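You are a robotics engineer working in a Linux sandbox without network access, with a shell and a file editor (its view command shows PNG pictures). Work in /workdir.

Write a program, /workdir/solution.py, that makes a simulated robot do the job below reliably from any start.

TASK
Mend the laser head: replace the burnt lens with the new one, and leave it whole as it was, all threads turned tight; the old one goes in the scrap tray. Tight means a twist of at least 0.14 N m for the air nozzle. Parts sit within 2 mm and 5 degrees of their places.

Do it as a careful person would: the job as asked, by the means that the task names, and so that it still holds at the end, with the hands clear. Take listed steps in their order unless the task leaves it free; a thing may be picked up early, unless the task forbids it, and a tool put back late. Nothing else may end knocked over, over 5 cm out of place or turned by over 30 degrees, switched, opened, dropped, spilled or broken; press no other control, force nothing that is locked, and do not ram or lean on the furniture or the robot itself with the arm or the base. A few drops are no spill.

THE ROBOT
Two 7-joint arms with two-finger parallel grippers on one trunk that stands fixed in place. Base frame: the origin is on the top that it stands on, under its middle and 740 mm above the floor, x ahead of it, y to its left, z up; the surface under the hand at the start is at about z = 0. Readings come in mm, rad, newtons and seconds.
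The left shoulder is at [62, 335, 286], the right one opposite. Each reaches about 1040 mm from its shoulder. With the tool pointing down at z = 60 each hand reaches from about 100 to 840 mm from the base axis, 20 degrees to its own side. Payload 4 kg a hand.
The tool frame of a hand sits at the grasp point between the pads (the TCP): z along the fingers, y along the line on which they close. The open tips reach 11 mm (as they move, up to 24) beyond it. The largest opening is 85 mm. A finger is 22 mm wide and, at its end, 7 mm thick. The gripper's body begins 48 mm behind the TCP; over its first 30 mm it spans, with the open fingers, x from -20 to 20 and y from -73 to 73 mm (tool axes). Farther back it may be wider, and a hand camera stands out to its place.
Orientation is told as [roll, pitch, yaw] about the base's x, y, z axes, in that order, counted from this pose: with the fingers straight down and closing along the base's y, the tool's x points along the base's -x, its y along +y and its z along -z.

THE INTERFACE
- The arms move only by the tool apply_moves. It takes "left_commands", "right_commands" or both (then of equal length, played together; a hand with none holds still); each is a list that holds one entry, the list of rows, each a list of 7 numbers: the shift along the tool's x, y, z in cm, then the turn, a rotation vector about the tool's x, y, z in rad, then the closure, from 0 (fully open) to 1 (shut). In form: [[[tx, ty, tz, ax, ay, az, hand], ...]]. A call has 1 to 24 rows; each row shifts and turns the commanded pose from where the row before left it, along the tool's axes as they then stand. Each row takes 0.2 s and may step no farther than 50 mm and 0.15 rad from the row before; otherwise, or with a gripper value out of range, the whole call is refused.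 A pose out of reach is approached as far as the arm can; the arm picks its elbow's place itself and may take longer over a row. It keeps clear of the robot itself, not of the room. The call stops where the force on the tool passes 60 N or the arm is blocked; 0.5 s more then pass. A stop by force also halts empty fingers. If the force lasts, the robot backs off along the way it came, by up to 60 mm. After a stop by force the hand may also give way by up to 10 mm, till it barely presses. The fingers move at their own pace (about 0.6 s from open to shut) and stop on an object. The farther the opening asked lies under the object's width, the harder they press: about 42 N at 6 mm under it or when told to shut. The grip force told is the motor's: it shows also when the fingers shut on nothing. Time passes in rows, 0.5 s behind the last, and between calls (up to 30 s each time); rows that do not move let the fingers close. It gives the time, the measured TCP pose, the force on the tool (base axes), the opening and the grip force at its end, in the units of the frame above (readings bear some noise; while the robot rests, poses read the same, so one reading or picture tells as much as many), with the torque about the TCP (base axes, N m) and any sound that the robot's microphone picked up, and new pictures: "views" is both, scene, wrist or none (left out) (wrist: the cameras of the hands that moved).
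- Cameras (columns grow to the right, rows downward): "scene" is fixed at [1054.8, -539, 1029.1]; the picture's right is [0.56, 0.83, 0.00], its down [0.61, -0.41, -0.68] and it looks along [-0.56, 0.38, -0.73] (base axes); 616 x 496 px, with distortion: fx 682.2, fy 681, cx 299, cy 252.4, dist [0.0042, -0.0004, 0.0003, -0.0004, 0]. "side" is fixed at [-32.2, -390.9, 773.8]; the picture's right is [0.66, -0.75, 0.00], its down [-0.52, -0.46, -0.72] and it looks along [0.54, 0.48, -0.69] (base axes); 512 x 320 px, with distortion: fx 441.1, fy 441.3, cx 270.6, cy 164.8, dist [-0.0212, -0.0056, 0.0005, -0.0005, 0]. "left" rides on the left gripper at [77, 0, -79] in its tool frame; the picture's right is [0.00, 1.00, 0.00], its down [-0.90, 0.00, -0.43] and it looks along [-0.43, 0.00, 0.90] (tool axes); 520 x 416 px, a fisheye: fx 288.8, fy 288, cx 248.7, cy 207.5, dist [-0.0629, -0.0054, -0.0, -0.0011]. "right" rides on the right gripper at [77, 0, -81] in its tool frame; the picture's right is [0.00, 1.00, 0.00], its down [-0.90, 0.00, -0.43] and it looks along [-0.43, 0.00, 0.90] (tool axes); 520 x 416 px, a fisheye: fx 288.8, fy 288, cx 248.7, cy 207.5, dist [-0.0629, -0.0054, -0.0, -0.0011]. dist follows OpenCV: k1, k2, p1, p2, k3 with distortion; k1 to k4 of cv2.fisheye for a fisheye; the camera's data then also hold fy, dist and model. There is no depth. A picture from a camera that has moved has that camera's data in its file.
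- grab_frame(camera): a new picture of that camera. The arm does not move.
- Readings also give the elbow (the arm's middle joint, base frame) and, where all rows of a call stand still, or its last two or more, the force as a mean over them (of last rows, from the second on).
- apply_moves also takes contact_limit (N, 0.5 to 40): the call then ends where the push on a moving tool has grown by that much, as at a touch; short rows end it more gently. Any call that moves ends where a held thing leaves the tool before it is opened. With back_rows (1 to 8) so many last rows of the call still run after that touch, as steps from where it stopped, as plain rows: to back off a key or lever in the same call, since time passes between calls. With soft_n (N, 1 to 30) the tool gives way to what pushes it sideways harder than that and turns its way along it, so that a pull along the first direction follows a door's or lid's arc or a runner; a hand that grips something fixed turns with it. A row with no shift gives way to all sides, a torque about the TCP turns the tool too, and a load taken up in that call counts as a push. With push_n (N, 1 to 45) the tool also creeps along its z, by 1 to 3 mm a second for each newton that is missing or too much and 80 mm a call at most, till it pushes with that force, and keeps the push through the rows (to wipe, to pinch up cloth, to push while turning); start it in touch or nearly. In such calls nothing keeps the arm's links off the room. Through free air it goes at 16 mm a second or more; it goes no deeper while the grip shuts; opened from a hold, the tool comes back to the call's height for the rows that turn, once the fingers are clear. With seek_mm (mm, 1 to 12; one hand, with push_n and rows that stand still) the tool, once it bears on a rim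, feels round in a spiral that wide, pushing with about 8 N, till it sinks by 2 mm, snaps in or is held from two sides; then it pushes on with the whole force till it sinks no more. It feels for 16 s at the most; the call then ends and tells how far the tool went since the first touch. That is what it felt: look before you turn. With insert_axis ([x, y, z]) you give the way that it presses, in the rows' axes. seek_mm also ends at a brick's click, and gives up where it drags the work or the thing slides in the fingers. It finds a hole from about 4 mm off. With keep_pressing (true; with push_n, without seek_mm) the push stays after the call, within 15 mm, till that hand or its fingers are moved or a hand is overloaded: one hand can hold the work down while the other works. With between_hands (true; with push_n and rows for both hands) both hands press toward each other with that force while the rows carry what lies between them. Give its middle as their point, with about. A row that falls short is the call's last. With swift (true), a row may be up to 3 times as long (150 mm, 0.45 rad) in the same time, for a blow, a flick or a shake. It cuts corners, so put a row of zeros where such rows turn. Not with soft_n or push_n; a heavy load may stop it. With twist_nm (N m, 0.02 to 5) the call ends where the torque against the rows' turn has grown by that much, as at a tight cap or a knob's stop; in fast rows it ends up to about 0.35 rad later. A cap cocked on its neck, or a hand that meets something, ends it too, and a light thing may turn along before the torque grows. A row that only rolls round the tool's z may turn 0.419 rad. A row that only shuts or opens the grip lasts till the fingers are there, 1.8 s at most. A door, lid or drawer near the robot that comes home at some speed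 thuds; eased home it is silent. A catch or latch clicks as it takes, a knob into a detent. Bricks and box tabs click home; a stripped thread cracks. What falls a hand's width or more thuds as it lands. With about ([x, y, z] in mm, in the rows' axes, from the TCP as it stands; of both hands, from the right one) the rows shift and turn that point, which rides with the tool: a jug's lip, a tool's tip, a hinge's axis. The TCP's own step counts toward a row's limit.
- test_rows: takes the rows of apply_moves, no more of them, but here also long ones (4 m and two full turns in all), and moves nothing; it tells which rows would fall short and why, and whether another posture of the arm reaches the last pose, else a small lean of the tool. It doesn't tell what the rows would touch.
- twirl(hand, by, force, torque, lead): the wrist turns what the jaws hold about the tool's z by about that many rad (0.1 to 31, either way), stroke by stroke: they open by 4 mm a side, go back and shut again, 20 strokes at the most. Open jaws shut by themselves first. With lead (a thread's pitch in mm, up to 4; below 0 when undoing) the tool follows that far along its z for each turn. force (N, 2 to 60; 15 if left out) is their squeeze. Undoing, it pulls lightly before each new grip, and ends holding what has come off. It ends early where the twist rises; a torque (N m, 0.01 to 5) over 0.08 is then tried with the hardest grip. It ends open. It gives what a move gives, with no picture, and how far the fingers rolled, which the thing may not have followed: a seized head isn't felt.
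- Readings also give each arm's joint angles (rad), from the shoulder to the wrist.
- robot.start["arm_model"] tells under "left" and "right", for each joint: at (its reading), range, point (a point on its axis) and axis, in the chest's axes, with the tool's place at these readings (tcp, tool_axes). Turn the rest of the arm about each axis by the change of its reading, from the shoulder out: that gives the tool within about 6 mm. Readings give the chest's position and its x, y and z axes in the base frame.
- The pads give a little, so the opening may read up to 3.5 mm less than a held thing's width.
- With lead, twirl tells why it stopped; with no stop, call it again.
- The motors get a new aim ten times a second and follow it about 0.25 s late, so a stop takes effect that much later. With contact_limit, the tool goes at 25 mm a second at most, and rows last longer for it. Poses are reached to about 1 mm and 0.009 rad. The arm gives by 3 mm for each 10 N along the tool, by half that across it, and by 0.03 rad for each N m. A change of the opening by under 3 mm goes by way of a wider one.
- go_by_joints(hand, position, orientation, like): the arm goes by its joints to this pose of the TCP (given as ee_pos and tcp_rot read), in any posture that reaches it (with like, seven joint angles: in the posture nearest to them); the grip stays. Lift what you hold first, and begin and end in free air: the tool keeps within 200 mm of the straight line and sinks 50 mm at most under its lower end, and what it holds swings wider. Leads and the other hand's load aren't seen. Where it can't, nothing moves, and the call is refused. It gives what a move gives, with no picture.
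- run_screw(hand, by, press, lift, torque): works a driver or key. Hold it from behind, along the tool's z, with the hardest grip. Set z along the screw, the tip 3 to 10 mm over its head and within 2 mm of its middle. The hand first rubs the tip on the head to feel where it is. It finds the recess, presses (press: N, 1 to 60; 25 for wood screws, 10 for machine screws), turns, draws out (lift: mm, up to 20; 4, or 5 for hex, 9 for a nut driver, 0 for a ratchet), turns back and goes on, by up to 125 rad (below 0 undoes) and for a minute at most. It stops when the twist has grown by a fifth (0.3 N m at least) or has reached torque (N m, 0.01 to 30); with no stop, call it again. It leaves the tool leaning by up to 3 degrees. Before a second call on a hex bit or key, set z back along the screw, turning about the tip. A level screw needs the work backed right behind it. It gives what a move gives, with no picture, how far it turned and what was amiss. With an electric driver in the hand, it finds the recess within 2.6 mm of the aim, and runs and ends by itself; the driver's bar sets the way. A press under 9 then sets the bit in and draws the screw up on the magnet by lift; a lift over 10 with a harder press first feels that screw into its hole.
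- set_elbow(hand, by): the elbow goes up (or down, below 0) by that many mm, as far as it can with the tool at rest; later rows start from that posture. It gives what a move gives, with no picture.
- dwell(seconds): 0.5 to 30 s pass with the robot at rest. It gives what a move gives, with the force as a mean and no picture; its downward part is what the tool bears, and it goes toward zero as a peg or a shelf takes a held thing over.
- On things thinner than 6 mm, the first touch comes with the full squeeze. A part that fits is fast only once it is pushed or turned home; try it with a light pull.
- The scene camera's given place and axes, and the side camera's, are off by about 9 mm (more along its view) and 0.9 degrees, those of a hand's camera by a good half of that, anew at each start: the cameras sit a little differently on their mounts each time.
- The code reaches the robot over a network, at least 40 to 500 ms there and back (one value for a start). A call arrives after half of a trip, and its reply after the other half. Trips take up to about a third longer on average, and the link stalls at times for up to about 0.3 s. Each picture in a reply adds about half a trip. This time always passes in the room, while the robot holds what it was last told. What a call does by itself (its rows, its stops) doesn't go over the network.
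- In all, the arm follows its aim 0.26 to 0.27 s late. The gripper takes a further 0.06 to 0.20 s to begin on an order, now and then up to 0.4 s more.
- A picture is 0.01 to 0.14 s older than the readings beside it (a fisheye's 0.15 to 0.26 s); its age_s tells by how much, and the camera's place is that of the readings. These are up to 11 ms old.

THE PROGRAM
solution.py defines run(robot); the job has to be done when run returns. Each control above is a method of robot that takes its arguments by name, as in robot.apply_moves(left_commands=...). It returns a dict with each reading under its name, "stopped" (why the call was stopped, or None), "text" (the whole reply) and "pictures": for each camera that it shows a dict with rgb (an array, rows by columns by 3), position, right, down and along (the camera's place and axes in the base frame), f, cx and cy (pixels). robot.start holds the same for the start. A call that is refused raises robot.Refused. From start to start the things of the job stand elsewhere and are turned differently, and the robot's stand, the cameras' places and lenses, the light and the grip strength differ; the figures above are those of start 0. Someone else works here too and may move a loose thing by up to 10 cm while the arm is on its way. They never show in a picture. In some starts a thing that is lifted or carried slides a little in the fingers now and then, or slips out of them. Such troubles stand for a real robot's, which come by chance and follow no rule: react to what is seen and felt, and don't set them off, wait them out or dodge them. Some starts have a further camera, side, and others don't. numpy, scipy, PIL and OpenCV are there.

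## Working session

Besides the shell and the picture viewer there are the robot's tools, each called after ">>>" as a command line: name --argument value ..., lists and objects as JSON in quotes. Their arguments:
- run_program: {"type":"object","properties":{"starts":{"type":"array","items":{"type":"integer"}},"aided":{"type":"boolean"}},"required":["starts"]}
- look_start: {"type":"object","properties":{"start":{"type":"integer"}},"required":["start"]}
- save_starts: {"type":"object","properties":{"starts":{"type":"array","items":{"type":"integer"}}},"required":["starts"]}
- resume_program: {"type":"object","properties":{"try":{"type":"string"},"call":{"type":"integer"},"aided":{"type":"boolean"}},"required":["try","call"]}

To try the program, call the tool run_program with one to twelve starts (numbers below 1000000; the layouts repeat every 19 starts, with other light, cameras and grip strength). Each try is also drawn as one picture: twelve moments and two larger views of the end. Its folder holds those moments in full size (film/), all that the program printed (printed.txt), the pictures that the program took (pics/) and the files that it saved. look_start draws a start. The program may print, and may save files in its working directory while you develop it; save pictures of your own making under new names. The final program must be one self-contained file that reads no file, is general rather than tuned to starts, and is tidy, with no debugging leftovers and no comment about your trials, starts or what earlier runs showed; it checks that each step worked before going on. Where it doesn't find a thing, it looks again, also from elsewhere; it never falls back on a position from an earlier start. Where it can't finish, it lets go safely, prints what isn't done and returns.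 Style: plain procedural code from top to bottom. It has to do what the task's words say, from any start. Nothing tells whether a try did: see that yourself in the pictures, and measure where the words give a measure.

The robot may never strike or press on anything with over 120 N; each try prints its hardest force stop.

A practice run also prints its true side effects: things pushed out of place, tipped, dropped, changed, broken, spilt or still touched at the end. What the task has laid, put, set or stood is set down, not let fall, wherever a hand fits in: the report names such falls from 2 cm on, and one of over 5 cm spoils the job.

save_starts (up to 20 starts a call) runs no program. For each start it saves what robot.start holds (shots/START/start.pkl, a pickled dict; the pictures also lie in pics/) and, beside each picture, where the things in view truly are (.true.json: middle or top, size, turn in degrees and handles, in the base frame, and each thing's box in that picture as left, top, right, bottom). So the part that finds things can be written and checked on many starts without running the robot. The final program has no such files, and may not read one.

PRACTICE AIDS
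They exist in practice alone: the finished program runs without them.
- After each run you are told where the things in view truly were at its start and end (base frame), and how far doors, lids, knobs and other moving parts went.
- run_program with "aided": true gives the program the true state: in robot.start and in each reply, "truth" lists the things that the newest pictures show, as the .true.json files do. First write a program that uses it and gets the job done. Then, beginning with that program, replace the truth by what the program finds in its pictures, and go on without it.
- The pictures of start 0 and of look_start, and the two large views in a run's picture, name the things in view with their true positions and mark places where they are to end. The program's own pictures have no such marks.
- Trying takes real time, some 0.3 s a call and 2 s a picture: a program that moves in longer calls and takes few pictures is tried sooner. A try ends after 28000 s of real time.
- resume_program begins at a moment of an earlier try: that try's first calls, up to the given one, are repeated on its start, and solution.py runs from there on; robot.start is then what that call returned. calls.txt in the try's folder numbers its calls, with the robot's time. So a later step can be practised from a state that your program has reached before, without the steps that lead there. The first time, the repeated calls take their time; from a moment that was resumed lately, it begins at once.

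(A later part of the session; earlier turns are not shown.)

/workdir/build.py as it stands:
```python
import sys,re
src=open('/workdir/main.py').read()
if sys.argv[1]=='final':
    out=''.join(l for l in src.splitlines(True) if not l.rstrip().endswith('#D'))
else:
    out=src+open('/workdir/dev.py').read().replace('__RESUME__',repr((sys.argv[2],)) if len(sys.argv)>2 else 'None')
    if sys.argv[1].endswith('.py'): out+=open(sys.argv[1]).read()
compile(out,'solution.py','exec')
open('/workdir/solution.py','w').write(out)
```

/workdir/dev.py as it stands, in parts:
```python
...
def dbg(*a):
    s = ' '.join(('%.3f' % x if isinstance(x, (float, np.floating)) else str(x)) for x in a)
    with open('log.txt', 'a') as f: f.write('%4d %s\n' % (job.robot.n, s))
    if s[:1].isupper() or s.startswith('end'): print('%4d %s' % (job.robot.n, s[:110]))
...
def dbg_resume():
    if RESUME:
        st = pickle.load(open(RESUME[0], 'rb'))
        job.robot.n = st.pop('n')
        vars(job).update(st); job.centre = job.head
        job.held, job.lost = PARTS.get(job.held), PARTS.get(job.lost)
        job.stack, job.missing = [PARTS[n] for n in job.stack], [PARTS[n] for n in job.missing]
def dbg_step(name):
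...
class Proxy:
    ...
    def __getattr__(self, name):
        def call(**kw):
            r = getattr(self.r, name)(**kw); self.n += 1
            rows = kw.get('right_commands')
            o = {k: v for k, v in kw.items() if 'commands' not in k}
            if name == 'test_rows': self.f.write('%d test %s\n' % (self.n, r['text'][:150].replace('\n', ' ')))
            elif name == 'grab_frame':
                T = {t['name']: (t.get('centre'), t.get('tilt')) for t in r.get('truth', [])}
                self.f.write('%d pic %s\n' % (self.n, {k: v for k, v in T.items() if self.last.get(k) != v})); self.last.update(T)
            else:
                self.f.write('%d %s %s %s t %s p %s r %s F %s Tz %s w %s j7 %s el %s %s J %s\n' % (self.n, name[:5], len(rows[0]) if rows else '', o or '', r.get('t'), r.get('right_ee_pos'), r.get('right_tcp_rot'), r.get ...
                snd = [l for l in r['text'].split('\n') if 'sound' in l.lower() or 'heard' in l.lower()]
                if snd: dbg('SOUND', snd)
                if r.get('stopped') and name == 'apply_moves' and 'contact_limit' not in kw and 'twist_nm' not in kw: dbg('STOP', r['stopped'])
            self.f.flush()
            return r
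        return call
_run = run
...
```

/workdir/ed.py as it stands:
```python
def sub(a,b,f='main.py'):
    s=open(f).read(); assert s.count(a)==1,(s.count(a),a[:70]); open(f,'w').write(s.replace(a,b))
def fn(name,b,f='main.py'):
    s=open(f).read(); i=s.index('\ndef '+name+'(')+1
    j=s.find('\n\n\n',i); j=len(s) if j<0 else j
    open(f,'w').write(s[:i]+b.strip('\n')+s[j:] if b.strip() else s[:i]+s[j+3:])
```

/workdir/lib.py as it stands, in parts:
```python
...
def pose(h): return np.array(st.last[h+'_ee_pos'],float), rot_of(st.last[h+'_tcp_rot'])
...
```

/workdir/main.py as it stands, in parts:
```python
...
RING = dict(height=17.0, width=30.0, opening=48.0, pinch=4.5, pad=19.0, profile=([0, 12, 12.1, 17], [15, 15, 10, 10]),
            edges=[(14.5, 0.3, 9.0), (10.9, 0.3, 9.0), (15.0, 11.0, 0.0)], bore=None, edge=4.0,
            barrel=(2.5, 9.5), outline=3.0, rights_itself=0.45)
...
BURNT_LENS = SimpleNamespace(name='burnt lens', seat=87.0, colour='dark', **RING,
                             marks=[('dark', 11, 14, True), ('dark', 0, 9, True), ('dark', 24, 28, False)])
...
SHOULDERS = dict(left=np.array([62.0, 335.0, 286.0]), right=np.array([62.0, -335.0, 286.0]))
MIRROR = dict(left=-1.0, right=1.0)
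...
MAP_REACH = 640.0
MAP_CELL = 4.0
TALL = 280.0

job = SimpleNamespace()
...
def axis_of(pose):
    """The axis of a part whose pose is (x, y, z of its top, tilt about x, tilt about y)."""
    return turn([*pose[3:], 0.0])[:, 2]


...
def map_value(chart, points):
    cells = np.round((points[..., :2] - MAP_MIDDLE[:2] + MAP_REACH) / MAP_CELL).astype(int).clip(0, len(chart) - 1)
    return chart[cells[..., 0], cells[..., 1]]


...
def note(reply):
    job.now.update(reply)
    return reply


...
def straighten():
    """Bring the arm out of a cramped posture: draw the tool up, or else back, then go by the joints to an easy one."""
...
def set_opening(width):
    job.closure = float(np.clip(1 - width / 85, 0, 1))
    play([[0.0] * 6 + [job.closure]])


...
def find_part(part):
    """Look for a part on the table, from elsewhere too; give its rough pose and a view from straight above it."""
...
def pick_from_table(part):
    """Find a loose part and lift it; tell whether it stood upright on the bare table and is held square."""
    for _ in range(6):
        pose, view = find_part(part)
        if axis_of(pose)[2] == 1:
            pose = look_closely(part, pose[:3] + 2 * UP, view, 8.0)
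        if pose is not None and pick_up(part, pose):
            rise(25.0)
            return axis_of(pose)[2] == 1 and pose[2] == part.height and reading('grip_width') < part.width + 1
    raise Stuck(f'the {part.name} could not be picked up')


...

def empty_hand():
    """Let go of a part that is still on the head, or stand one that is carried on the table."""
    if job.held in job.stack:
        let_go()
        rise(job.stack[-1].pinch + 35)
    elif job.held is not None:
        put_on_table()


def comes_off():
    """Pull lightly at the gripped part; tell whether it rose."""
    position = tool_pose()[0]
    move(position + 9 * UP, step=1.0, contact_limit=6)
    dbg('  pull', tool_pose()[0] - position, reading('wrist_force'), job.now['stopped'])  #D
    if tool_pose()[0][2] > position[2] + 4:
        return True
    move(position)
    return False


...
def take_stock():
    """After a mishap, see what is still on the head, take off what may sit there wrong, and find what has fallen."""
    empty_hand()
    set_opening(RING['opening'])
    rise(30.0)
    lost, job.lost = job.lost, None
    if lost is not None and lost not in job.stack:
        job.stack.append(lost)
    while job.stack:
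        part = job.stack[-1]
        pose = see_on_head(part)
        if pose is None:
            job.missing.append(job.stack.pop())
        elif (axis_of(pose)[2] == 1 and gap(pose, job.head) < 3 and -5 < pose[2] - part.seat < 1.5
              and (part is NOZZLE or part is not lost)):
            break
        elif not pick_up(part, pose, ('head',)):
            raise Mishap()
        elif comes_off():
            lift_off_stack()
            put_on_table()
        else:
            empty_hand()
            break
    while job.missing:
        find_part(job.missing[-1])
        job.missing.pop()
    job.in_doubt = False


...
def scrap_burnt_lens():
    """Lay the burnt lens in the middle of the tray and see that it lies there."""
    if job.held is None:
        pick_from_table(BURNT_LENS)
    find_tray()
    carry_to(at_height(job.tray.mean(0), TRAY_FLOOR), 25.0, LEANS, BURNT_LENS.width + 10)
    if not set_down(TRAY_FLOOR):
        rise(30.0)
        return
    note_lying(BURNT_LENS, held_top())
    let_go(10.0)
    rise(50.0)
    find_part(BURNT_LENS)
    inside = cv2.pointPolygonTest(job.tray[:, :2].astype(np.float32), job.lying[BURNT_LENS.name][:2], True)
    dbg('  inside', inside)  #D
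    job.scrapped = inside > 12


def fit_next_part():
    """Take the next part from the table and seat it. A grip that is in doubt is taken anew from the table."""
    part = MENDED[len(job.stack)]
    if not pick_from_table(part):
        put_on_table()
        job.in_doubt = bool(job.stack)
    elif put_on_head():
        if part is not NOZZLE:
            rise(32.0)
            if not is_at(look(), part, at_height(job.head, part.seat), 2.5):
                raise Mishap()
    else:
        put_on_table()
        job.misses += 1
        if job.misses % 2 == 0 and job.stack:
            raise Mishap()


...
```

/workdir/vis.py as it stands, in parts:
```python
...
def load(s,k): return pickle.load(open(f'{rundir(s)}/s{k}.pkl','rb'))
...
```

>>> run_program --starts '[0,1,2,3,4,5,6,11,12,15,16,18]'

```text
start 0: the program ran to its end; ended at 25 s after 4 calls; force stops 0; side effects: none; picture: runs/056_start0/film.png
truly, at the start (base frame, mm): new lens middle [492.0, 23.0, 9.0], turned 71.0 degrees; air nozzle middle [322.0, -13.0, 102.0], turned -6.0 degrees; head scrap top [592.0, -66.0, 4.0], turned -6.0 degrees; leaflet middle [335.0, 197.0, 133.0], turned -2.0 degrees; scrap tray middle [592.0, -66.0, 11.0], turned -6.0 degrees
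truly, at the end (base frame, mm): new lens middle [492.0, 23.0, 9.0], turned 71.0 degrees; air nozzle middle [322.0, -13.0, 102.0], turned -6.0 degrees; head scrap top [592.0, -66.0, 4.0], turned -6.0 degrees; leaflet middle [335.0, 197.0, 133.0], turned -2.0 degrees; scrap tray middle [592.0, -66.0, 11.0], turned -6.0 degrees
[362.1, 112.0, 876.3] [56.6, 336.2, 706.5] [0.332, -0.01, -0.213, 0.328, -0.089, 1.684, 0.035] None
   1 STRAIGHTEN [-0.148, 0.323, -0.782, 1.524, 0.229, 1.389, 2.494]
[342.6, -87.9, 876.1] [53.7, -337.0, 707.5] [0.286, -0.01, -0.34, 0.328, -0.086, 1.682, 0.03] None
   3 STRAIGHTEN [0.286, -0.01, -0.34, 0.328, -0.086, 1.682, 0.03]
[330.2 -99.7 299.9] None

start 1: the program ran to its end; ended at 25 s after 4 calls; force stops 0; side effects: none; picture: runs/056_start1/film.png
truly, at the start (base frame, mm): new lens middle [341.0, 183.0, 9.0], turned 138.0 degrees; air nozzle middle [237.0, 228.0, 102.0], turned -96.0 degrees; head scrap top [183.0, -42.0, 4.0], turned -96.0 degrees; leaflet middle [521.0, 139.0, 133.0], turned -97.0 degrees; scrap tray middle [183.0, -42.0, 11.0], turned -96.0 degrees
truly, at the end (base frame, mm): new lens middle [341.0, 183.0, 9.0], turned 138.0 degrees; air nozzle middle [237.0, 228.0, 102.0], turned -96.0 degrees; head scrap top [183.0, -42.0, 4.0], turned -96.0 degrees; scrap tray middle [183.0, -42.0, 11.0], turned -96.0 degrees; leaflet middle [521.0, 139.0, 133.0], turned -97.0 degrees
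[399.1, 496.9, 876.1] [57.7, 336.6, 710.1] [-0.045, -0.012, 0.412, 0.325, -0.003, 1.689, 0.01] None
   1 STRAIGHTEN [0.86, 0.415, 0.0, 1.206, 0.0, 1.52, 2.281]
[343.5, -88.3, 876.0] [54.2, -338.6, 706.6] [0.354, -0.009, -0.269, 0.328, -0.091, 1.684, 0.03] None
   3 STRAIGHTEN [0.354, -0.009, -0.269, 0.328, -0.091, 1.684, 0.03]
[329.6 -99.8 300.1] None

start 2: the program ran to its end; ended at 24 s after 4 calls; force stops 0; side effects: none; picture: runs/056_start2/film.png
truly, at the start (base frame, mm): new lens middle [211.0, 145.0, 9.0], turned 141.0 degrees; air nozzle middle [337.0, 178.0, 102.0], turned -96.0 degrees; head scrap top [283.0, -92.0, 4.0], turned -96.0 degrees; leaflet middle [559.0, 246.0, 133.0], turned -112.0 degrees; scrap tray middle [283.0, -92.0, 11.0], turned -96.0 degrees
truly, at the end (base frame, mm): new lens middle [211.0, 145.0, 9.0], turned 141.0 degrees; air nozzle middle [337.0, 178.0, 102.0], turned -96.0 degrees; head scrap top [283.0, -92.0, 4.0], turned -96.0 degrees; scrap tray middle [283.0, -92.0, 11.0], turned -96.0 degrees
[434.9, 363.6, 875.8] [54.6, 335.8, 706.6] [0.134, -0.021, 0.241, 0.346, -0.024, 1.674, 0.017] None
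   1 STRAIGHTEN [0.867, 0.419, 0.003, 1.169, 0.0, 1.553, 2.278]
[343.9, -88.7, 876.0] [61.3, -337.6, 708.0] [0.281, 0.0, -0.346, 0.309, -0.087, 1.696, 0.026] None
   3 STRAIGHTEN [0.281, 0.0, -0.346, 0.309, -0.087, 1.696, 0.026]
[330.  -99.8 299.7] None

start 3: the program ran to its end; ended at 25 s after 4 calls; force stops 0; side effects: none; picture: runs/056_start3/film.png
truly, at the start (base frame, mm): new lens middle [350.0, 171.0, 9.0], turned 30.0 degrees; air nozzle middle [287.0, 178.0, 102.0], turned -96.0 degrees; head scrap top [233.0, -92.0, 4.0], turned -96.0 degrees; leaflet middle [499.0, 120.0, 133.0], turned -88.0 degrees; scrap tray middle [233.0, -92.0, 11.0], turned -96.0 degrees
truly, at the end (base frame, mm): new lens middle [350.0, 171.0, 9.0], turned 30.0 degrees; air nozzle middle [287.0, 178.0, 102.0], turned -96.0 degrees; head scrap top [233.0, -92.0, 4.0], turned -96.0 degrees; scrap tray middle [233.0, -92.0, 11.0], turned -96.0 degrees; leaflet middle [499.0, 120.0, 133.0], turned -88.0 degrees
[414.4, 459.4, 876.0] [55.4, 335.4, 710.3] [0.005, -0.019, 0.356, 0.34, -0.005, 1.679, 0.01] None
   1 STRAIGHTEN [0.675, 0.513, -0.026, 0.937, 0.012, 1.689, 2.445]
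[343.2, -88.1, 875.8] [60.6, -336.0, 706.9] [0.291, -0.002, -0.342, 0.312, -0.08, 1.695, 0.026] None
   3 STRAIGHTEN [0.291, -0.002, -0.342, 0.312, -0.08, 1.695, 0.026]
[ 330.1 -100.8  300.1] None

start 4: the program ran to its end; ended at 26 s after 4 calls; force stops 0; side effects: none; picture: runs/056_start4/film.png
truly, at the start (base frame, mm): new lens middle [487.0, 46.0, 9.0], turned 150.0 degrees; air nozzle middle [322.0, -13.0, 102.0], turned -6.0 degrees; head scrap top [592.0, -67.0, 4.0], turned -6.0 degrees; leaflet middle [469.0, 222.0, 133.0], turned 1.0 degrees; scrap tray middle [592.0, -67.0, 11.0], turned -6.0 degrees
truly, at the end (base frame, mm): new lens middle [487.0, 46.0, 9.0], turned 150.0 degrees; air nozzle middle [322.0, -13.0, 102.0], turned -6.0 degrees; head scrap top [592.0, -67.0, 4.0], turned -6.0 degrees; scrap tray middle [592.0, -67.0, 11.0], turned -6.0 degrees; leaflet middle [469.0, 222.0, 133.0], turned 1.0 degrees
[395.0, 164.9, 876.1] [59.4, 336.1, 707.6] [0.124, -0.005, -0.26, 0.321, -0.082, 1.688, 0.024] None
   1 STRAIGHTEN [-0.483, 0.291, -1.122, 1.401, 0.262, 1.607, 2.529]
[342.5, -89.1, 876.5] [54.1, -334.9, 709.2] [0.321, -0.01, -0.307, 0.328, -0.08, 1.684, 0.024] None
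   3 STRAIGHTEN [0.321, -0.01, -0.307, 0.328, -0.08, 1.684, 0.024]
[330.1 -99.7 299.9] None

start 5: the program ran to its end; ended at 24 s after 4 calls; force stops 0; side effects: none; picture: runs/056_start5/film.png
truly, at the start (base frame, mm): new lens middle [163.0, 64.0, 9.0], turned 35.0 degrees; air nozzle middle [237.0, 128.0, 102.0], turned -96.0 degrees; head scrap top [183.0, -142.0, 4.0], turned -96.0 degrees; leaflet middle [503.0, 14.0, 133.0], turned -104.0 degrees; scrap tray middle [183.0, -142.0, 11.0], turned -96.0 degrees
truly, at the end (base frame, mm): new lens middle [163.0, 64.0, 9.0], turned 35.0 degrees; air nozzle middle [237.0, 128.0, 102.0], turned -96.0 degrees; head scrap top [183.0, -142.0, 4.0], turned -96.0 degrees; leaflet middle [503.0, 14.0, 133.0], turned -104.0 degrees; scrap tray middle [183.0, -142.0, 11.0], turned -96.0 degrees
[431.7, 277.8, 875.6] [60.8, 338.4, 706.5] [0.394, -0.009, 0.29, 0.316, -0.042, 1.698, 0.019] None
   1 STRAIGHTEN [0.75, 0.339, -0.035, 1.487, 0.012, 1.316, 2.356]
[344.3, -88.6, 876.2] [54.5, -337.5, 705.7] [0.169, -0.003, -0.438, 0.319, -0.106, 1.686, 0.033] None
   3 STRAIGHTEN [0.169, -0.003, -0.438, 0.319, -0.106, 1.686, 0.033]
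[ 330.2 -100.5  299.7] None

start 6: the program ran to its end; ended at 25 s after 4 calls; force stops 0; side effects: none; picture: runs/056_start6/film.png
truly, at the start (base frame, mm): new lens middle [217.0, 138.0, 9.0], turned 120.0 degrees; air nozzle middle [237.0, 28.0, 102.0], turned -96.0 degrees; head scrap top [131.0, -173.0, 4.0], turned -57.0 degrees; leaflet middle [498.0, 23.0, 133.0], turned -90.0 degrees; scrap tray middle [131.0, -173.0, 11.0], turned -57.0 degrees
truly, at the end (base frame, mm): new lens middle [217.0, 138.0, 9.0], turned 120.0 degrees; air nozzle middle [237.0, 28.0, 102.0], turned -96.0 degrees; head scrap top [131.0, -173.0, 4.0], turned -57.0 degrees; leaflet middle [498.0, 23.0, 133.0], turned -90.0 degrees; scrap tray middle [131.0, -173.0, 11.0], turned -57.0 degrees
[385.9, 148.8, 876.1] [54.9, 339.0, 708.5] [0.386, -0.016, -0.056, 0.335, -0.075, 1.681, 0.028] None
   1 STRAIGHTEN [0.363, 0.194, -0.363, 1.524, 0.068, 1.438, 2.414]
[343.5, -88.4, 875.9] [60.7, -336.7, 704.9] [0.257, 0.005, -0.391, 0.3, -0.066, 1.702, 0.023] None
   3 STRAIGHTEN [0.257, 0.005, -0.391, 0.3, -0.066, 1.702, 0.023]
[ 330.2 -100.1  300.1] None

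start 11: the program ran to its end; ended at 26 s after 4 calls; force stops 0; side effects: none; picture: runs/056_start11/film.png
truly, at the start (base frame, mm): new lens middle [606.0, -51.0, 11.0], turned -56.0 degrees; air nozzle middle [472.0, -63.0, 102.0], turned -6.0 degrees; head scrap top [742.0, -116.0, 4.0], turned -6.0 degrees; leaflet middle [417.0, 188.0, 133.0], turned -14.0 degrees
truly, at the end (base frame, mm): new lens middle [606.0, -51.0, 11.0], turned -56.0 degrees; air nozzle middle [472.0, -63.0, 102.0], turned -6.0 degrees; head scrap top [742.0, -116.0, 4.0], turned -6.0 degrees; leaflet middle [417.0, 188.0, 133.0], turned -14.0 degrees
[359.9, 109.5, 875.8] [56.9, 336.5, 704.7] [0.346, -0.005, -0.218, 0.318, -0.075, 1.693, 0.028] None
   1 STRAIGHTEN [0.515, -0.03, 0.028, 1.545, 0.0, 1.627, 2.655]
[343.7, -88.8, 876.0] [59.0, -336.7, 705.7] [0.199, -0.003, -0.417, 0.319, -0.098, 1.688, 0.033] None
   3 STRAIGHTEN [0.199, -0.003, -0.417, 0.319, -0.098, 1.688, 0.033]
[ 329.8 -100.   300. ] None

start 12: the program ran to its end; ended at 17 s after 4 calls; force stops 0; side effects: none; picture: runs/056_start12/film.png
truly, at the start (base frame, mm): new lens middle [497.0, -17.0, 9.0], turned 127.0 degrees; air nozzle middle [572.0, -63.0, 102.0], turned -6.0 degrees; head scrap top [842.0, -116.0, 4.0], turned -6.0 degrees; leaflet middle [624.0, 182.0, 133.0], turned -16.0 degrees
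truly, at the end (base frame, mm): new lens middle [497.0, -17.0, 9.0], turned 127.0 degrees; air nozzle middle [572.0, -63.0, 102.0], turned -6.0 degrees; head scrap top [842.0, -116.0, 4.0], turned -6.0 degrees; leaflet middle [624.0, 182.0, 133.0], turned -16.0 degrees
refused left it found no way there; nothing moved
   0 STRAIGHTEN [-0.759, 0.564, -1.412, 1.529, 0.557, 1.52, 2.487]
[343.9, -88.5, 876.0] [62.0, -335.6, 706.0] [0.333, 0.003, -0.314, 0.3, -0.065, 1.703, 0.021] None
   2 STRAIGHTEN [0.333, 0.003, -0.314, 0.3, -0.065, 1.703, 0.021]
[ 329.6 -100.3  299.7] None

start 15: the program ran to its end; ended at 25 s after 4 calls; force stops 0; side effects: none; picture: runs/056_start15/film.png
truly, at the start (base frame, mm): new lens middle [587.0, -162.0, 9.0], turned -5.0 degrees; air nozzle middle [472.0, -63.0, 102.0], turned -6.0 degrees; head scrap top [742.0, -116.0, 4.0], turned -6.0 degrees; leaflet middle [407.0, 157.0, 133.0], turned -21.0 degrees
truly, at the end (base frame, mm): new lens middle [587.0, -162.0, 9.0], turned -5.0 degrees; air nozzle middle [472.0, -63.0, 102.0], turned -6.0 degrees; head scrap top [742.0, -116.0, 4.0], turned -6.0 degrees; leaflet middle [407.0, 157.0, 133.0], turned -21.0 degrees
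[393.3, 160.9, 875.6] [56.8, 338.2, 707.1] [0.197, -0.007, -0.202, 0.325, -0.077, 1.686, 0.024] None
   1 STRAIGHTEN [-0.827, 0.333, -1.482, 1.497, 0.333, 1.609, 2.506]
[343.7, -88.4, 875.8] [57.9, -338.5, 706.3] [0.216, -0.002, -0.408, 0.316, -0.089, 1.691, 0.03] None
   3 STRAIGHTEN [0.216, -0.002, -0.408, 0.316, -0.089, 1.691, 0.03]
[329.7 -99.8 300. ] None

start 16: the program ran to its end; ended at 25 s after 4 calls; force stops 0; side effects: none; picture: runs/056_start16/film.png
truly, at the start (base frame, mm): new lens middle [575.0, 48.0, 9.0], turned -58.0 degrees; air nozzle middle [472.0, -63.0, 102.0], turned -6.0 degrees; head scrap top [703.0, -64.0, 4.0], turned 102.0 degrees; leaflet middle [518.0, 191.0, 133.0], turned 3.0 degrees
truly, at the end (base frame, mm): new lens middle [575.0, 48.0, 9.0], turned -58.0 degrees; air nozzle middle [472.0, -63.0, 102.0], turned -6.0 degrees; head scrap top [703.0, -64.0, 4.0], turned 102.0 degrees; leaflet middle [518.0, 191.0, 133.0], turned 3.0 degrees
[405.8, 187.0, 876.2] [59.1, 337.4, 704.4] [0.208, 0.0, -0.136, 0.305, -0.054, 1.698, 0.024] None
   1 STRAIGHTEN [1.445, -0.152, 0.846, 1.665, 0.113, 1.58, 2.538]
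[343.4, -87.9, 875.8] [60.3, -335.9, 706.6] [0.312, -0.003, -0.314, 0.318, -0.089, 1.691, 0.024] None
   3 STRAIGHTEN [0.312, -0.003, -0.314, 0.318, -0.089, 1.691, 0.024]
[ 329.7 -100.4  300. ] None

start 18: the program ran to its end; ended at 26 s after 4 calls; force stops 0; side effects: none; picture: runs/056_start18/film.png
truly, at the start (base frame, mm): new lens middle [37.0, -113.0, 9.0], turned 157.0 degrees; air nozzle middle [237.0, 28.0, 102.0], turned -96.0 degrees; head scrap top [127.0, -168.0, 4.0], turned -77.0 degrees; leaflet middle [517.0, -71.0, 133.0], turned -98.0 degrees
truly, at the end (base frame, mm): new lens middle [37.0, -113.0, 9.0], turned 157.0 degrees; air nozzle middle [237.0, 28.0, 102.0], turned -96.0 degrees; head scrap top [127.0, -168.0, 4.0], turned -77.0 degrees; leaflet middle [517.0, -71.0, 133.0], turned -98.0 degrees; scrap tray middle [127.0, -168.0, 11.0], turned -77.0 degrees
[354.7, 103.1, 876.5] [56.5, 337.9, 705.3] [0.529, -0.014, -0.066, 0.326, -0.066, 1.688, 0.019] None
   1 STRAIGHTEN [0.588, -0.059, 0.115, 1.567, 0.007, 1.634, 2.669]
[343.2, -88.4, 876.0] [60.2, -333.7, 708.4] [0.244, 0.003, -0.396, 0.305, -0.075, 1.7, 0.024] None
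   3 STRAIGHTEN [0.244, 0.003, -0.396, 0.305, -0.075, 1.7, 0.024]
[ 330.  -100.2  300.5] None
```

```bash
cd /workdir && python - <<'EOF'
from ed import *
fn('park','''
def park(hand):
    """Stand an arm up high, where the other one can pass under it."""
    offset, side = job.now[f'{hand}_ee_pos'] - SHOULDERS[hand], MIRROR[hand]
    bearing = side * min(side * float(np.arctan2(offset[1], offset[0])), 0.35)
    position = SHOULDERS[hand] + [374 * np.cos(bearing), 374 * np.sin(bearing), 590]
    note(job.robot.go_by_joints(hand=hand, position=position.tolist(), orientation=[0.0, 1.14, bearing + np.pi],
                                like=[side * bearing, 0.0, 0.0, 0.3, 0.0, 1.7, 0.0]))
    dbg('park', hand, job.now[f'{hand}_ee_pos'], job.now[f'{hand}_elbow'], job.now[f'{hand}_joint angles'], job.now['stopped'])  #D
''')
EOF
cat > e7.py <<'EOF'


def run(robot):
    vars(job).update(robot=Proxy(robot), now=dict(robot.start), hand='right', closure=0.0, held=None)
    print(robot.start['left_ee_pos'], robot.start['right_ee_pos'], robot.start['right_elbow'])
    try:
        park('left')
        print(job.now['left_ee_pos'], job.now['left_elbow'], job.now['left_joint angles'], job.now['stopped'])
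    except robot.Refused as e:
        print('REFUSED', e)
EOF
python build.py e7.py; python - <<'EOF'
import pickle,glob
import numpy as np
L=[]
for f in glob.glob('/workdir/shots/*/start.pkl'):
    st=pickle.load(open(f,'rb'))
    L.append((round(np.linalg.norm(np.subtract(st['left_ee_pos'],st['right_ee_pos']))),int(f.split('/')[-2]),np.round(st['left_ee_pos']).tolist(),np.round(st['right_ee_pos']).tolist(),np.round(st['left_joint angles'],1).tolist()))
for l in sorted(L)[:14]: print(l)
print([l for l in L if l[1]==12])
print(sorted((abs(l[4][0]),l[1]) for l in L)[-8:])
EOF
```

```text
(225, 1045, [363.0, 97.0, 354.0], [354.0, -127.0, 374.0], [0.3, 0.2, -0.4, 1.5, 0.1, 1.5, 2.4])
(266, 1056, [362.0, 104.0, 415.0], [340.0, -161.0, 411.0], [0.5, 0.2, -0.1, 1.3, 0.0, 1.6, 2.5])
(268, 30, [366.0, 89.0, 413.0], [332.0, -176.0, 392.0], [0.4, 0.2, -0.3, 1.3, 0.1, 1.6, 2.4])
(279, 25, [344.0, 154.0, 401.0], [355.0, -125.0, 386.0], [0.2, 0.1, -0.4, 1.5, 0.0, 1.6, 2.6])
(280, 6, [330.0, 181.0, 371.0], [364.0, -95.0, 348.0], [0.4, -0.0, -0.1, 1.7, 0.0, 1.5, 2.6])
(285, 1011, [440.0, 133.0, 330.0], [352.0, -134.0, 380.0], [0.0, 0.4, -0.6, 1.4, 0.2, 1.4, 2.5])
(289, 1006, [350.0, 137.0, 422.0], [345.0, -150.0, 388.0], [0.5, 0.1, -0.1, 1.4, 0.0, 1.7, 2.6])
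(297, 0, [358.0, 115.0, 397.0], [430.0, -164.0, 322.0], [0.3, 0.1, -0.4, 1.4, 0.1, 1.6, 2.5])
(299, 18, [364.0, 97.0, 418.0], [319.0, -199.0, 416.0], [0.5, 0.2, -0.2, 1.3, 0.0, 1.7, 2.5])
(300, 11, [360.0, 109.0, 395.0], [326.0, -188.0, 415.0], [0.3, 0.2, -0.4, 1.4, 0.1, 1.6, 2.4])
(311, 37, [362.0, 103.0, 357.0], [413.0, -203.0, 368.0], [0.3, 0.2, -0.4, 1.5, 0.1, 1.5, 2.4])
(312, 1025, [351.0, 136.0, 421.0], [333.0, -174.0, 400.0], [0.4, 0.1, -0.2, 1.4, 0.0, 1.7, 2.5])
(313, 5, [357.0, 289.0, 349.0], [376.0, -19.0, 294.0], [1.8, -0.3, 1.2, 1.8, 0.3, 1.5, 2.6])
(319, 1023, [355.0, 124.0, 380.0], [421.0, -184.0, 326.0], [0.3, 0.1, -0.4, 1.5, 0.0, 1.5, 2.5])
[(395, 12, [366.0, 88.0, 371.0], [458.0, -293.0, 323.0], [0.3, 0.2, -0.5, 1.4, 0.1, 1.5, 2.4])]
[(0.8, 28), (1.8, 5), (1.8, 24), (1.9, 36), (2.0, 2), (2.0, 1017), (2.0, 1035), (2.1, 1054)]
```

>>> run_program --starts '[12,1045,1056,30,25,1011,1006,1017,1035,1054,31,1025]'

```text
start 12: the program ran to its end; ended at 8 s after 1 calls; force stops 0; side effects: none; picture: runs/057_start12/film.png
truly, at the start (base frame, mm): new lens middle [497.0, -17.0, 9.0], turned 127.0 degrees; air nozzle middle [572.0, -63.0, 102.0], turned -6.0 degrees; head scrap top [842.0, -116.0, 4.0], turned -6.0 degrees; leaflet middle [624.0, 182.0, 133.0], turned -16.0 degrees
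truly, at the end (base frame, mm): new lens middle [497.0, -17.0, 9.0], turned 127.0 degrees; air nozzle middle [572.0, -63.0, 102.0], turned -6.0 degrees; head scrap top [842.0, -116.0, 4.0], turned -6.0 degrees
[365.7, 88.2, 371.2] [458.0, -292.8, 322.8] [212.8, -488.6, 644.9]
[413.7, 206.7, 875.9] [58.0, 333.8, 704.7] [0.176, -0.003, -0.098, 0.314, -0.07, 1.695, 0.03] None

start 1045: the program ran to its end; ended at 8 s after 1 calls; force stops 0; side effects: none; picture: runs/057_start1045/film.png
truly, at the start (base frame, mm): new lens middle [492.0, 23.0, 9.0], turned 71.0 degrees; air nozzle middle [322.0, -13.0, 102.0], turned -6.0 degrees; head scrap top [592.0, -67.0, 4.0], turned -6.0 degrees; leaflet middle [335.0, 197.0, 133.0], turned -2.0 degrees; scrap tray middle [592.0, -67.0, 11.0], turned -6.0 degrees
truly, at the end (base frame, mm): new lens middle [492.0, 23.0, 9.0], turned 71.0 degrees; air nozzle middle [322.0, -13.0, 102.0], turned -6.0 degrees; head scrap top [592.0, -67.0, 4.0], turned -6.0 degrees; leaflet middle [335.0, 197.0, 133.0], turned -2.0 degrees; scrap tray middle [592.0, -67.0, 11.0], turned -6.0 degrees
[363.4, 97.3, 353.5] [354.2, -126.8, 373.7] [110.6, -326.6, 703.7]
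[414.0, 206.6, 875.5] [57.5, 337.3, 708.4] [0.183, -0.005, -0.073, 0.319, -0.091, 1.691, 0.026] None

start 1056: the program ran to its end; ended at 8 s after 1 calls; force stops 0; side effects: none; picture: runs/057_start1056/film.png
truly, at the start (base frame, mm): new lens middle [606.0, -51.0, 11.0], turned -56.0 degrees; air nozzle middle [472.0, -63.0, 102.0], turned -6.0 degrees; head scrap top [742.0, -116.0, 4.0], turned -6.0 degrees; leaflet middle [417.0, 188.0, 133.0], turned -14.0 degrees
truly, at the end (base frame, mm): new lens middle [606.0, -51.0, 11.0], turned -56.0 degrees; air nozzle middle [472.0, -63.0, 102.0], turned -6.0 degrees; head scrap top [742.0, -116.0, 4.0], turned -6.0 degrees
[361.7, 103.6, 414.8] [340.0, -161.1, 411.0] [77.0, -331.0, 705.2]
[413.1, 206.9, 875.9] [56.3, 338.4, 708.3] [0.405, -0.017, 0.112, 0.335, -0.049, 1.684, 0.019] None

start 30: the program ran to its end; ended at 8 s after 1 calls; force stops 0; side effects: none; picture: runs/057_start30/film.png
truly, at the start (base frame, mm): new lens middle [606.0, -51.0, 11.0], turned -56.0 degrees; air nozzle middle [472.0, -63.0, 102.0], turned -6.0 degrees; head scrap top [742.0, -117.0, 4.0], turned -6.0 degrees; leaflet middle [417.0, 188.0, 133.0], turned -14.0 degrees
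truly, at the end (base frame, mm): new lens middle [606.0, -51.0, 11.0], turned -56.0 degrees; air nozzle middle [472.0, -63.0, 102.0], turned -6.0 degrees; head scrap top [742.0, -117.0, 4.0], turned -6.0 degrees
[365.5, 88.8, 412.9] [332.3, -176.0, 392.1] [57.1, -335.5, 709.1]
[413.2, 207.0, 876.6] [57.8, 334.9, 707.5] [0.276, -0.009, 0.003, 0.319, -0.07, 1.691, 0.024] None

start 25: the program ran to its end; ended at 8 s after 1 calls; force stops 0; side effects: none; picture: runs/057_start25/film.png
truly, at the start (base frame, mm): new lens middle [217.0, 138.0, 9.0], turned 120.0 degrees; air nozzle middle [237.0, 28.0, 102.0], turned -96.0 degrees; head scrap top [131.0, -173.0, 4.0], turned -57.0 degrees; leaflet middle [498.0, 23.0, 133.0], turned -90.0 degrees; scrap tray middle [131.0, -173.0, 11.0], turned -57.0 degrees
truly, at the end (base frame, mm): new lens middle [217.0, 138.0, 9.0], turned 120.0 degrees; air nozzle middle [237.0, 28.0, 102.0], turned -96.0 degrees; head scrap top [131.0, -173.0, 4.0], turned -57.0 degrees; leaflet middle [498.0, 23.0, 133.0], turned -90.0 degrees; scrap tray middle [131.0, -173.0, 11.0], turned -57.0 degrees
[343.5, 153.6, 400.9] [355.0, -124.6, 386.5] [116.3, -323.4, 704.8]
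[413.4, 206.5, 876.0] [61.9, 337.8, 708.5] [0.096, -0.002, -0.178, 0.312, -0.07, 1.693, 0.03] None

start 1011: the program ran to its end; ended at 8 s after 1 calls; force stops 0; side effects: none; picture: runs/057_start1011/film.png
truly, at the start (base frame, mm): new lens middle [487.0, 46.0, 9.0], turned 150.0 degrees; air nozzle middle [322.0, -13.0, 102.0], turned -6.0 degrees; head scrap top [592.0, -67.0, 4.0], turned -6.0 degrees; leaflet middle [469.0, 222.0, 133.0], turned 1.0 degrees; scrap tray middle [592.0, -67.0, 11.0], turned -6.0 degrees
truly, at the end (base frame, mm): new lens middle [487.0, 46.0, 9.0], turned 150.0 degrees; air nozzle middle [322.0, -13.0, 102.0], turned -6.0 degrees; head scrap top [592.0, -67.0, 4.0], turned -6.0 degrees; scrap tray middle [592.0, -67.0, 11.0], turned -6.0 degrees
[440.3, 132.8, 330.1] [351.6, -133.8, 380.0] [104.7, -329.9, 707.7]
[412.9, 207.4, 876.4] [56.9, 335.9, 707.0] [-0.002, -0.005, -0.25, 0.321, -0.096, 1.688, 0.031] None

start 1006: the program ran to its end; ended at 8 s after 1 calls; force stops 0; side effects: none; picture: runs/057_start1006/film.png
truly, at the start (base frame, mm): new lens middle [37.0, -113.0, 9.0], turned 157.0 degrees; air nozzle middle [237.0, 28.0, 102.0], turned -96.0 degrees; head scrap top [127.0, -168.0, 4.0], turned -77.0 degrees; leaflet middle [517.0, -71.0, 133.0], turned -98.0 degrees; scrap tray middle [127.0, -168.0, 11.0], turned -77.0 degrees
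truly, at the end (base frame, mm): new lens middle [37.0, -113.0, 9.0], turned 157.0 degrees; air nozzle middle [237.0, 28.0, 102.0], turned -96.0 degrees; head scrap top [127.0, -168.0, 4.0], turned -77.0 degrees; leaflet middle [517.0, -71.0, 133.0], turned -98.0 degrees; scrap tray middle [127.0, -168.0, 11.0], turned -77.0 degrees
[350.4, 136.8, 422.4] [344.9, -150.1, 388.0] [88.9, -333.7, 707.8]
[413.2, 206.1, 876.0] [54.9, 338.2, 708.5] [0.377, -0.017, 0.089, 0.34, -0.058, 1.677, 0.019] None

start 1017: the program ran to its end; ended at 8 s after 1 calls; force stops 0; side effects: none; picture: runs/057_start1017/film.png
truly, at the start (base frame, mm): new lens middle [223.0, 15.0, 13.0], turned -52.0 degrees; air nozzle middle [287.0, 178.0, 102.0], turned -96.0 degrees; head scrap top [233.0, -92.0, 4.0], turned -96.0 degrees; leaflet middle [509.0, 112.0, 133.0], turned -90.0 degrees; scrap tray middle [233.0, -92.0, 11.0], turned -96.0 degrees
truly, at the end (base frame, mm): new lens middle [223.0, 15.0, 13.0], turned -52.0 degrees; air nozzle middle [287.0, 178.0, 102.0], turned -96.0 degrees; head scrap top [233.0, -92.0, 4.0], turned -96.0 degrees; leaflet middle [509.0, 112.0, 133.0], turned -90.0 degrees; scrap tray middle [233.0, -92.0, 11.0], turned -96.0 degrees
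[412.9, 353.7, 402.9] [376.0, -9.4, 330.1] [163.2, -233.7, 682.6]
[434.5, 354.8, 876.4] [53.7, 334.9, 705.7] [0.171, -0.019, 0.244, 0.337, -0.012, 1.681, 0.012] None

start 1035: the program ran to its end; ended at 9 s after 1 calls; force stops 0; side effects: none; picture: runs/057_start1035/film.png
truly, at the start (base frame, mm): new lens middle [303.0, -55.0, 9.0], turned -162.0 degrees; air nozzle middle [237.0, 128.0, 102.0], turned -96.0 degrees; head scrap top [183.0, -142.0, 4.0], turned -96.0 degrees; leaflet middle [482.0, 98.0, 133.0], turned -85.0 degrees; scrap tray middle [183.0, -142.0, 11.0], turned -96.0 degrees
truly, at the end (base frame, mm): new lens middle [303.0, -55.0, 9.0], turned -162.0 degrees; air nozzle middle [237.0, 128.0, 102.0], turned -96.0 degrees; head scrap top [183.0, -142.0, 4.0], turned -96.0 degrees; leaflet middle [482.0, 98.0, 133.0], turned -85.0 degrees; scrap tray middle [183.0, -142.0, 11.0], turned -96.0 degrees
[428.2, 334.8, 383.5] [375.3, -25.5, 317.4] [158.9, -248.2, 684.5]
[436.2, 334.9, 876.3] [60.6, 336.9, 706.9] [0.171, -0.007, 0.239, 0.314, -0.065, 1.696, 0.023] None

start 1054: the program ran to its end; ended at 8 s after 1 calls; force stops 0; side effects: none; picture: runs/057_start1054/film.png
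truly, at the start (base frame, mm): new lens middle [303.0, -55.0, 9.0], turned -162.0 degrees; air nozzle middle [237.0, 128.0, 102.0], turned -96.0 degrees; head scrap top [183.0, -142.0, 4.0], turned -96.0 degrees; leaflet middle [482.0, 98.0, 133.0], turned -85.0 degrees
truly, at the end (base frame, mm): new lens middle [303.0, -55.0, 9.0], turned -162.0 degrees; air nozzle middle [237.0, 128.0, 102.0], turned -96.0 degrees; head scrap top [183.0, -142.0, 4.0], turned -96.0 degrees; leaflet middle [482.0, 98.0, 133.0], turned -85.0 degrees
[411.8, 355.3, 416.2] [367.4, -80.8, 417.2] [127.8, -279.2, 697.8]
[435.5, 356.4, 875.8] [56.7, 334.9, 707.8] [0.112, -0.01, 0.213, 0.323, -0.037, 1.691, 0.016] None

start 31: the program ran to its end; ended at 8 s after 1 calls; force stops 0; side effects: none; picture: runs/057_start31/film.png
truly, at the start (base frame, mm): new lens middle [497.0, -17.0, 9.0], turned 127.0 degrees; air nozzle middle [572.0, -63.0, 102.0], turned -6.0 degrees; head scrap top [842.0, -116.0, 4.0], turned -6.0 degrees; leaflet middle [624.0, 182.0, 133.0], turned -16.0 degrees
truly, at the end (base frame, mm): new lens middle [497.0, -17.0, 9.0], turned 127.0 degrees; air nozzle middle [572.0, -63.0, 102.0], turned -6.0 degrees; head scrap top [842.0, -116.0, 4.0], turned -6.0 degrees
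[431.0, 159.5, 334.0] [382.5, -255.8, 382.3] [176.4, -491.2, 657.0]
[412.8, 206.7, 876.0] [54.7, 338.1, 707.2] [0.155, -0.017, -0.115, 0.342, -0.07, 1.674, 0.024] None

start 1025: the program ran to its end; ended at 8 s after 1 calls; force stops 0; side effects: none; picture: runs/057_start1025/film.png
truly, at the start (base frame, mm): new lens middle [37.0, -113.0, 9.0], turned 157.0 degrees; air nozzle middle [237.0, 28.0, 102.0], turned -96.0 degrees; head scrap top [127.0, -168.0, 4.0], turned -77.0 degrees; leaflet middle [517.0, -71.0, 133.0], turned -98.0 degrees; scrap tray middle [127.0, -168.0, 11.0], turned -77.0 degrees
truly, at the end (base frame, mm): new lens middle [37.0, -113.0, 9.0], turned 157.0 degrees; air nozzle middle [237.0, 28.0, 102.0], turned -96.0 degrees; head scrap top [127.0, -168.0, 4.0], turned -77.0 degrees; leaflet middle [517.0, -71.0, 133.0], turned -98.0 degrees; scrap tray middle [127.0, -168.0, 11.0], turned -77.0 degrees
[350.6, 136.5, 420.6] [333.4, -174.1, 400.2] [61.4, -335.6, 709.1]
[413.8, 206.3, 875.8] [54.5, 337.7, 706.3] [0.291, -0.014, 0.009, 0.335, -0.063, 1.679, 0.024] None
```

```bash
cd /workdir && python - <<'EOF'
from ed import *
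fn('park','''
def park(hand):
    """Stand an arm up high, where the other one can pass under it. If it finds no way there, lift it a little first."""
    offset, side = job.now[f'{hand}_ee_pos'] - SHOULDERS[hand], MIRROR[hand]
    bearing = side * min(side * float(np.arctan2(offset[1], offset[0])), 0.35)
    position = SHOULDERS[hand] + [374 * np.cos(bearing), 374 * np.sin(bearing), 590]
    for _ in range(3):
        with suppress(job.robot.Refused):
            note(job.robot.go_by_joints(hand=hand, position=position.tolist(), orientation=[0.0, 1.14, bearing + np.pi],
                                        like=[side * bearing, 0.0, 0.0, 0.3, 0.0, 1.7, 0.0]))
            dbg('park', hand, job.now[f'{hand}_ee_pos'], job.now[f'{hand}_elbow'], job.now['stopped'])  #D
            return
        dbg('PARK REFUSED')  #D
        note(job.robot.apply_moves(**{f'{hand}_commands': [[[0.0, 0.0, -2.0, 0.0, 0.0, 0.0, 0.0]] * 4]}))
''')
sub('''def comes_off():''','''def use_hand(hand):
    """Park the arm that has been working and bring the other one down to the table."""
    if hand != job.hand:
        dbg('HAND', hand)  #D
        empty_hand()
        straighten()
        park(job.hand)
        job.hand = hand
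        straighten()


def fetch(part):
    """Pick a part up with the right hand. If that fails and the left arm has room, it first brings the part nearer."""
    try:
        return pick_from_table(part)
    except Stuck:
        if map_value(job.to_tall, LEFT_SIDE) < 40:
            raise
    use_hand('left')
    pick_from_table(part)
    use_hand('right')
    return pick_from_table(part)


def comes_off():''')
sub("""MAP_CELL = 4.0
""","""MAP_CELL = 4.0
LEFT_SIDE = np.array([250.0, 500.0, 0.0])
""")
sub("""        pose, view = find_part(part)
        if axis_of(pose)[2] == 1:
""","""        pose, view = find_part(part)
        if job.hand == 'right' and pose[1] > 400:
            break
        if job.hand == 'right' and axis_of(pose)[2] == 1:
""")
sub("        pick_from_table(BURNT_LENS)\n","        fetch(BURNT_LENS)\n")
sub("    if not pick_from_table(part):\n","    if not fetch(part):\n")
sub("""    empty_hand()
    set_opening(RING['opening'])
""","""    use_hand('right')
    empty_hand()
    set_opening(RING['opening'])
""")
sub("""    while job.missing:
        find_part(job.missing[-1])
        job.missing.pop()
""","""    while job.missing:
        with suppress(Stuck):
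            find_part(job.missing.pop())
""")
EOF
awk 'length>120 && !/#D$/' main.py
python - <<'EOF'
s=open('/workdir/dev.py').read()
s=s.replace("rows = kw.get('right_commands')","rows = kw.get('right_commands') or kw.get('left_commands')\n            if job.hand == 'left': r_ = r; r = {k.replace('left_', 'right_'): v for k, v in r.items() if not k.startswith('right_')}\n            else: r_ = r")
s=s.replace("            self.f.flush()\n            return r\n","            self.f.flush()\n            return r_\n")
s=s.replace("        vars(job).update(st); job.centre = job.head\n","        vars(job).update(st); job.centre = job.head\n        if job.now['left_ee_pos'][2] < 800 and job.hand == 'right': park('left')\n")
open('/workdir/dev.py','w').write(s)
EOF
ls runs/054_start120/state_* runs/054_start113/state_*; python build.py dev /workdir/runs/054_start120/state_296.pkl
```

```text
runs/054_start113/state_000.pkl
runs/054_start113/state_042.pkl
runs/054_start113/state_089.pkl
runs/054_start113/state_106.pkl
runs/054_start113/state_129.pkl
runs/054_start113/state_150.pkl
runs/054_start113/state_164.pkl
runs/054_start113/state_179.pkl
runs/054_start113/state_214.pkl
runs/054_start113/state_243.pkl
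runs/054_start113/state_267.pkl
runs/054_start113/state_278.pkl
runs/054_start113/state_293.pkl
runs/054_start113/state_359.pkl
runs/054_start113/state_425.pkl
runs/054_start113/state_491.pkl
runs/054_start120/state_000.pkl
runs/054_start120/state_042.pkl
runs/054_start120/state_083.pkl
runs/054_start120/state_139.pkl
runs/054_start120/state_158.pkl
runs/054_start120/state_180.pkl
runs/054_start120/state_197.pkl
runs/054_start120/state_211.pkl
runs/054_start120/state_240.pkl
runs/054_start120/state_270.pkl
runs/054_start120/state_296.pkl
runs/054_start120/state_549.pkl
runs/054_start120/state_615.pkl
runs/054_start120/state_681.pkl
```

>>> resume_program --try "054_start120" --call 296

```text
start 120: the program ran to its end; ended at 782 s after 238 calls; force stops 0; side effects: none; picture: runs/058_start120/film.png
truly, at the start (base frame, mm): new lens middle [217.0, 138.0, 9.0], turned 120.0 degrees; air nozzle middle [237.0, 28.0, 102.0], turned -96.0 degrees; head scrap top [131.0, -173.0, 4.0], turned -57.0 degrees; leaflet middle [498.0, 23.0, 133.0], turned -90.0 degrees
truly, at the end (base frame, mm): air nozzle middle [237.0, 28.0, 102.0], turned -88.0 degrees; burnt lens middle [131.0, -175.0, 13.0], turned -176.0 degrees; head scrap top [131.0, -173.0, 4.0], turned -57.0 degrees; leaflet middle [499.0, 23.0, 133.0], turned -91.0 degrees; scrap tray middle [131.0, -173.0, 11.0], turned -57.0 degrees
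 302 HAND left
 302 STRAIGHTEN [1.098, 1.171, 0.005, 0.89, -0.883, 0.963, 1.658]
 305 STRAIGHTEN [0.243, -0.019, 0.117, 0.344, -0.061, 1.676, 0.021]
 330 HAND right
 390 STRAIGHTEN [-0.255, 1.4, 1.84, 2.452, -1.1, 1.487, -0.93]
A try to fit the air nozzle failed: it found no way there; nothing moved.
 391 HAND right
 396 SOUND ['heard: thud']
 396 STOP stopped in row 10 (left hand): the held thing left the tool; the commanded pose is now the measured one
 396 SLIPPED air nozzle [190.2 352.  259. ] 32.600
 396 MISHAP see where the parts are
 396 HAND right
 396 STRAIGHTEN [1.686, 0.538, 2.468, 2.272, -0.216, 1.41, -2.227]
 398 STRAIGHTEN [0.021, -0.009, -0.236, 0.33, -0.086, 1.681, 0.028]
 405 ON HEAD air nozzle [239.    16.92 160.     0.     0.  ] 7.105 0.805
 409 ON HEAD air ring [237.65  28.72 115.     0.     0.  ] 5.529 0.946
 430 HAND left
 430 STRAIGHTEN [0.99, 1.171, -0.944, 0.785, 0.728, 1.129, 0.347]
 433 STRAIGHTEN [0.037, -0.012, -0.211, 0.337, -0.099, 1.677, 0.028]
 447 HAND right
 454 STRAIGHTEN [1.583, 1.255, 0.623, 0.874, 0.079, 1.874, -2.337]
 457 STRAIGHTEN [0.112, -0.005, -0.154, 0.321, -0.08, 1.688, 0.024]
The laser head is mended.
 533 end t 782.200 real 368
```

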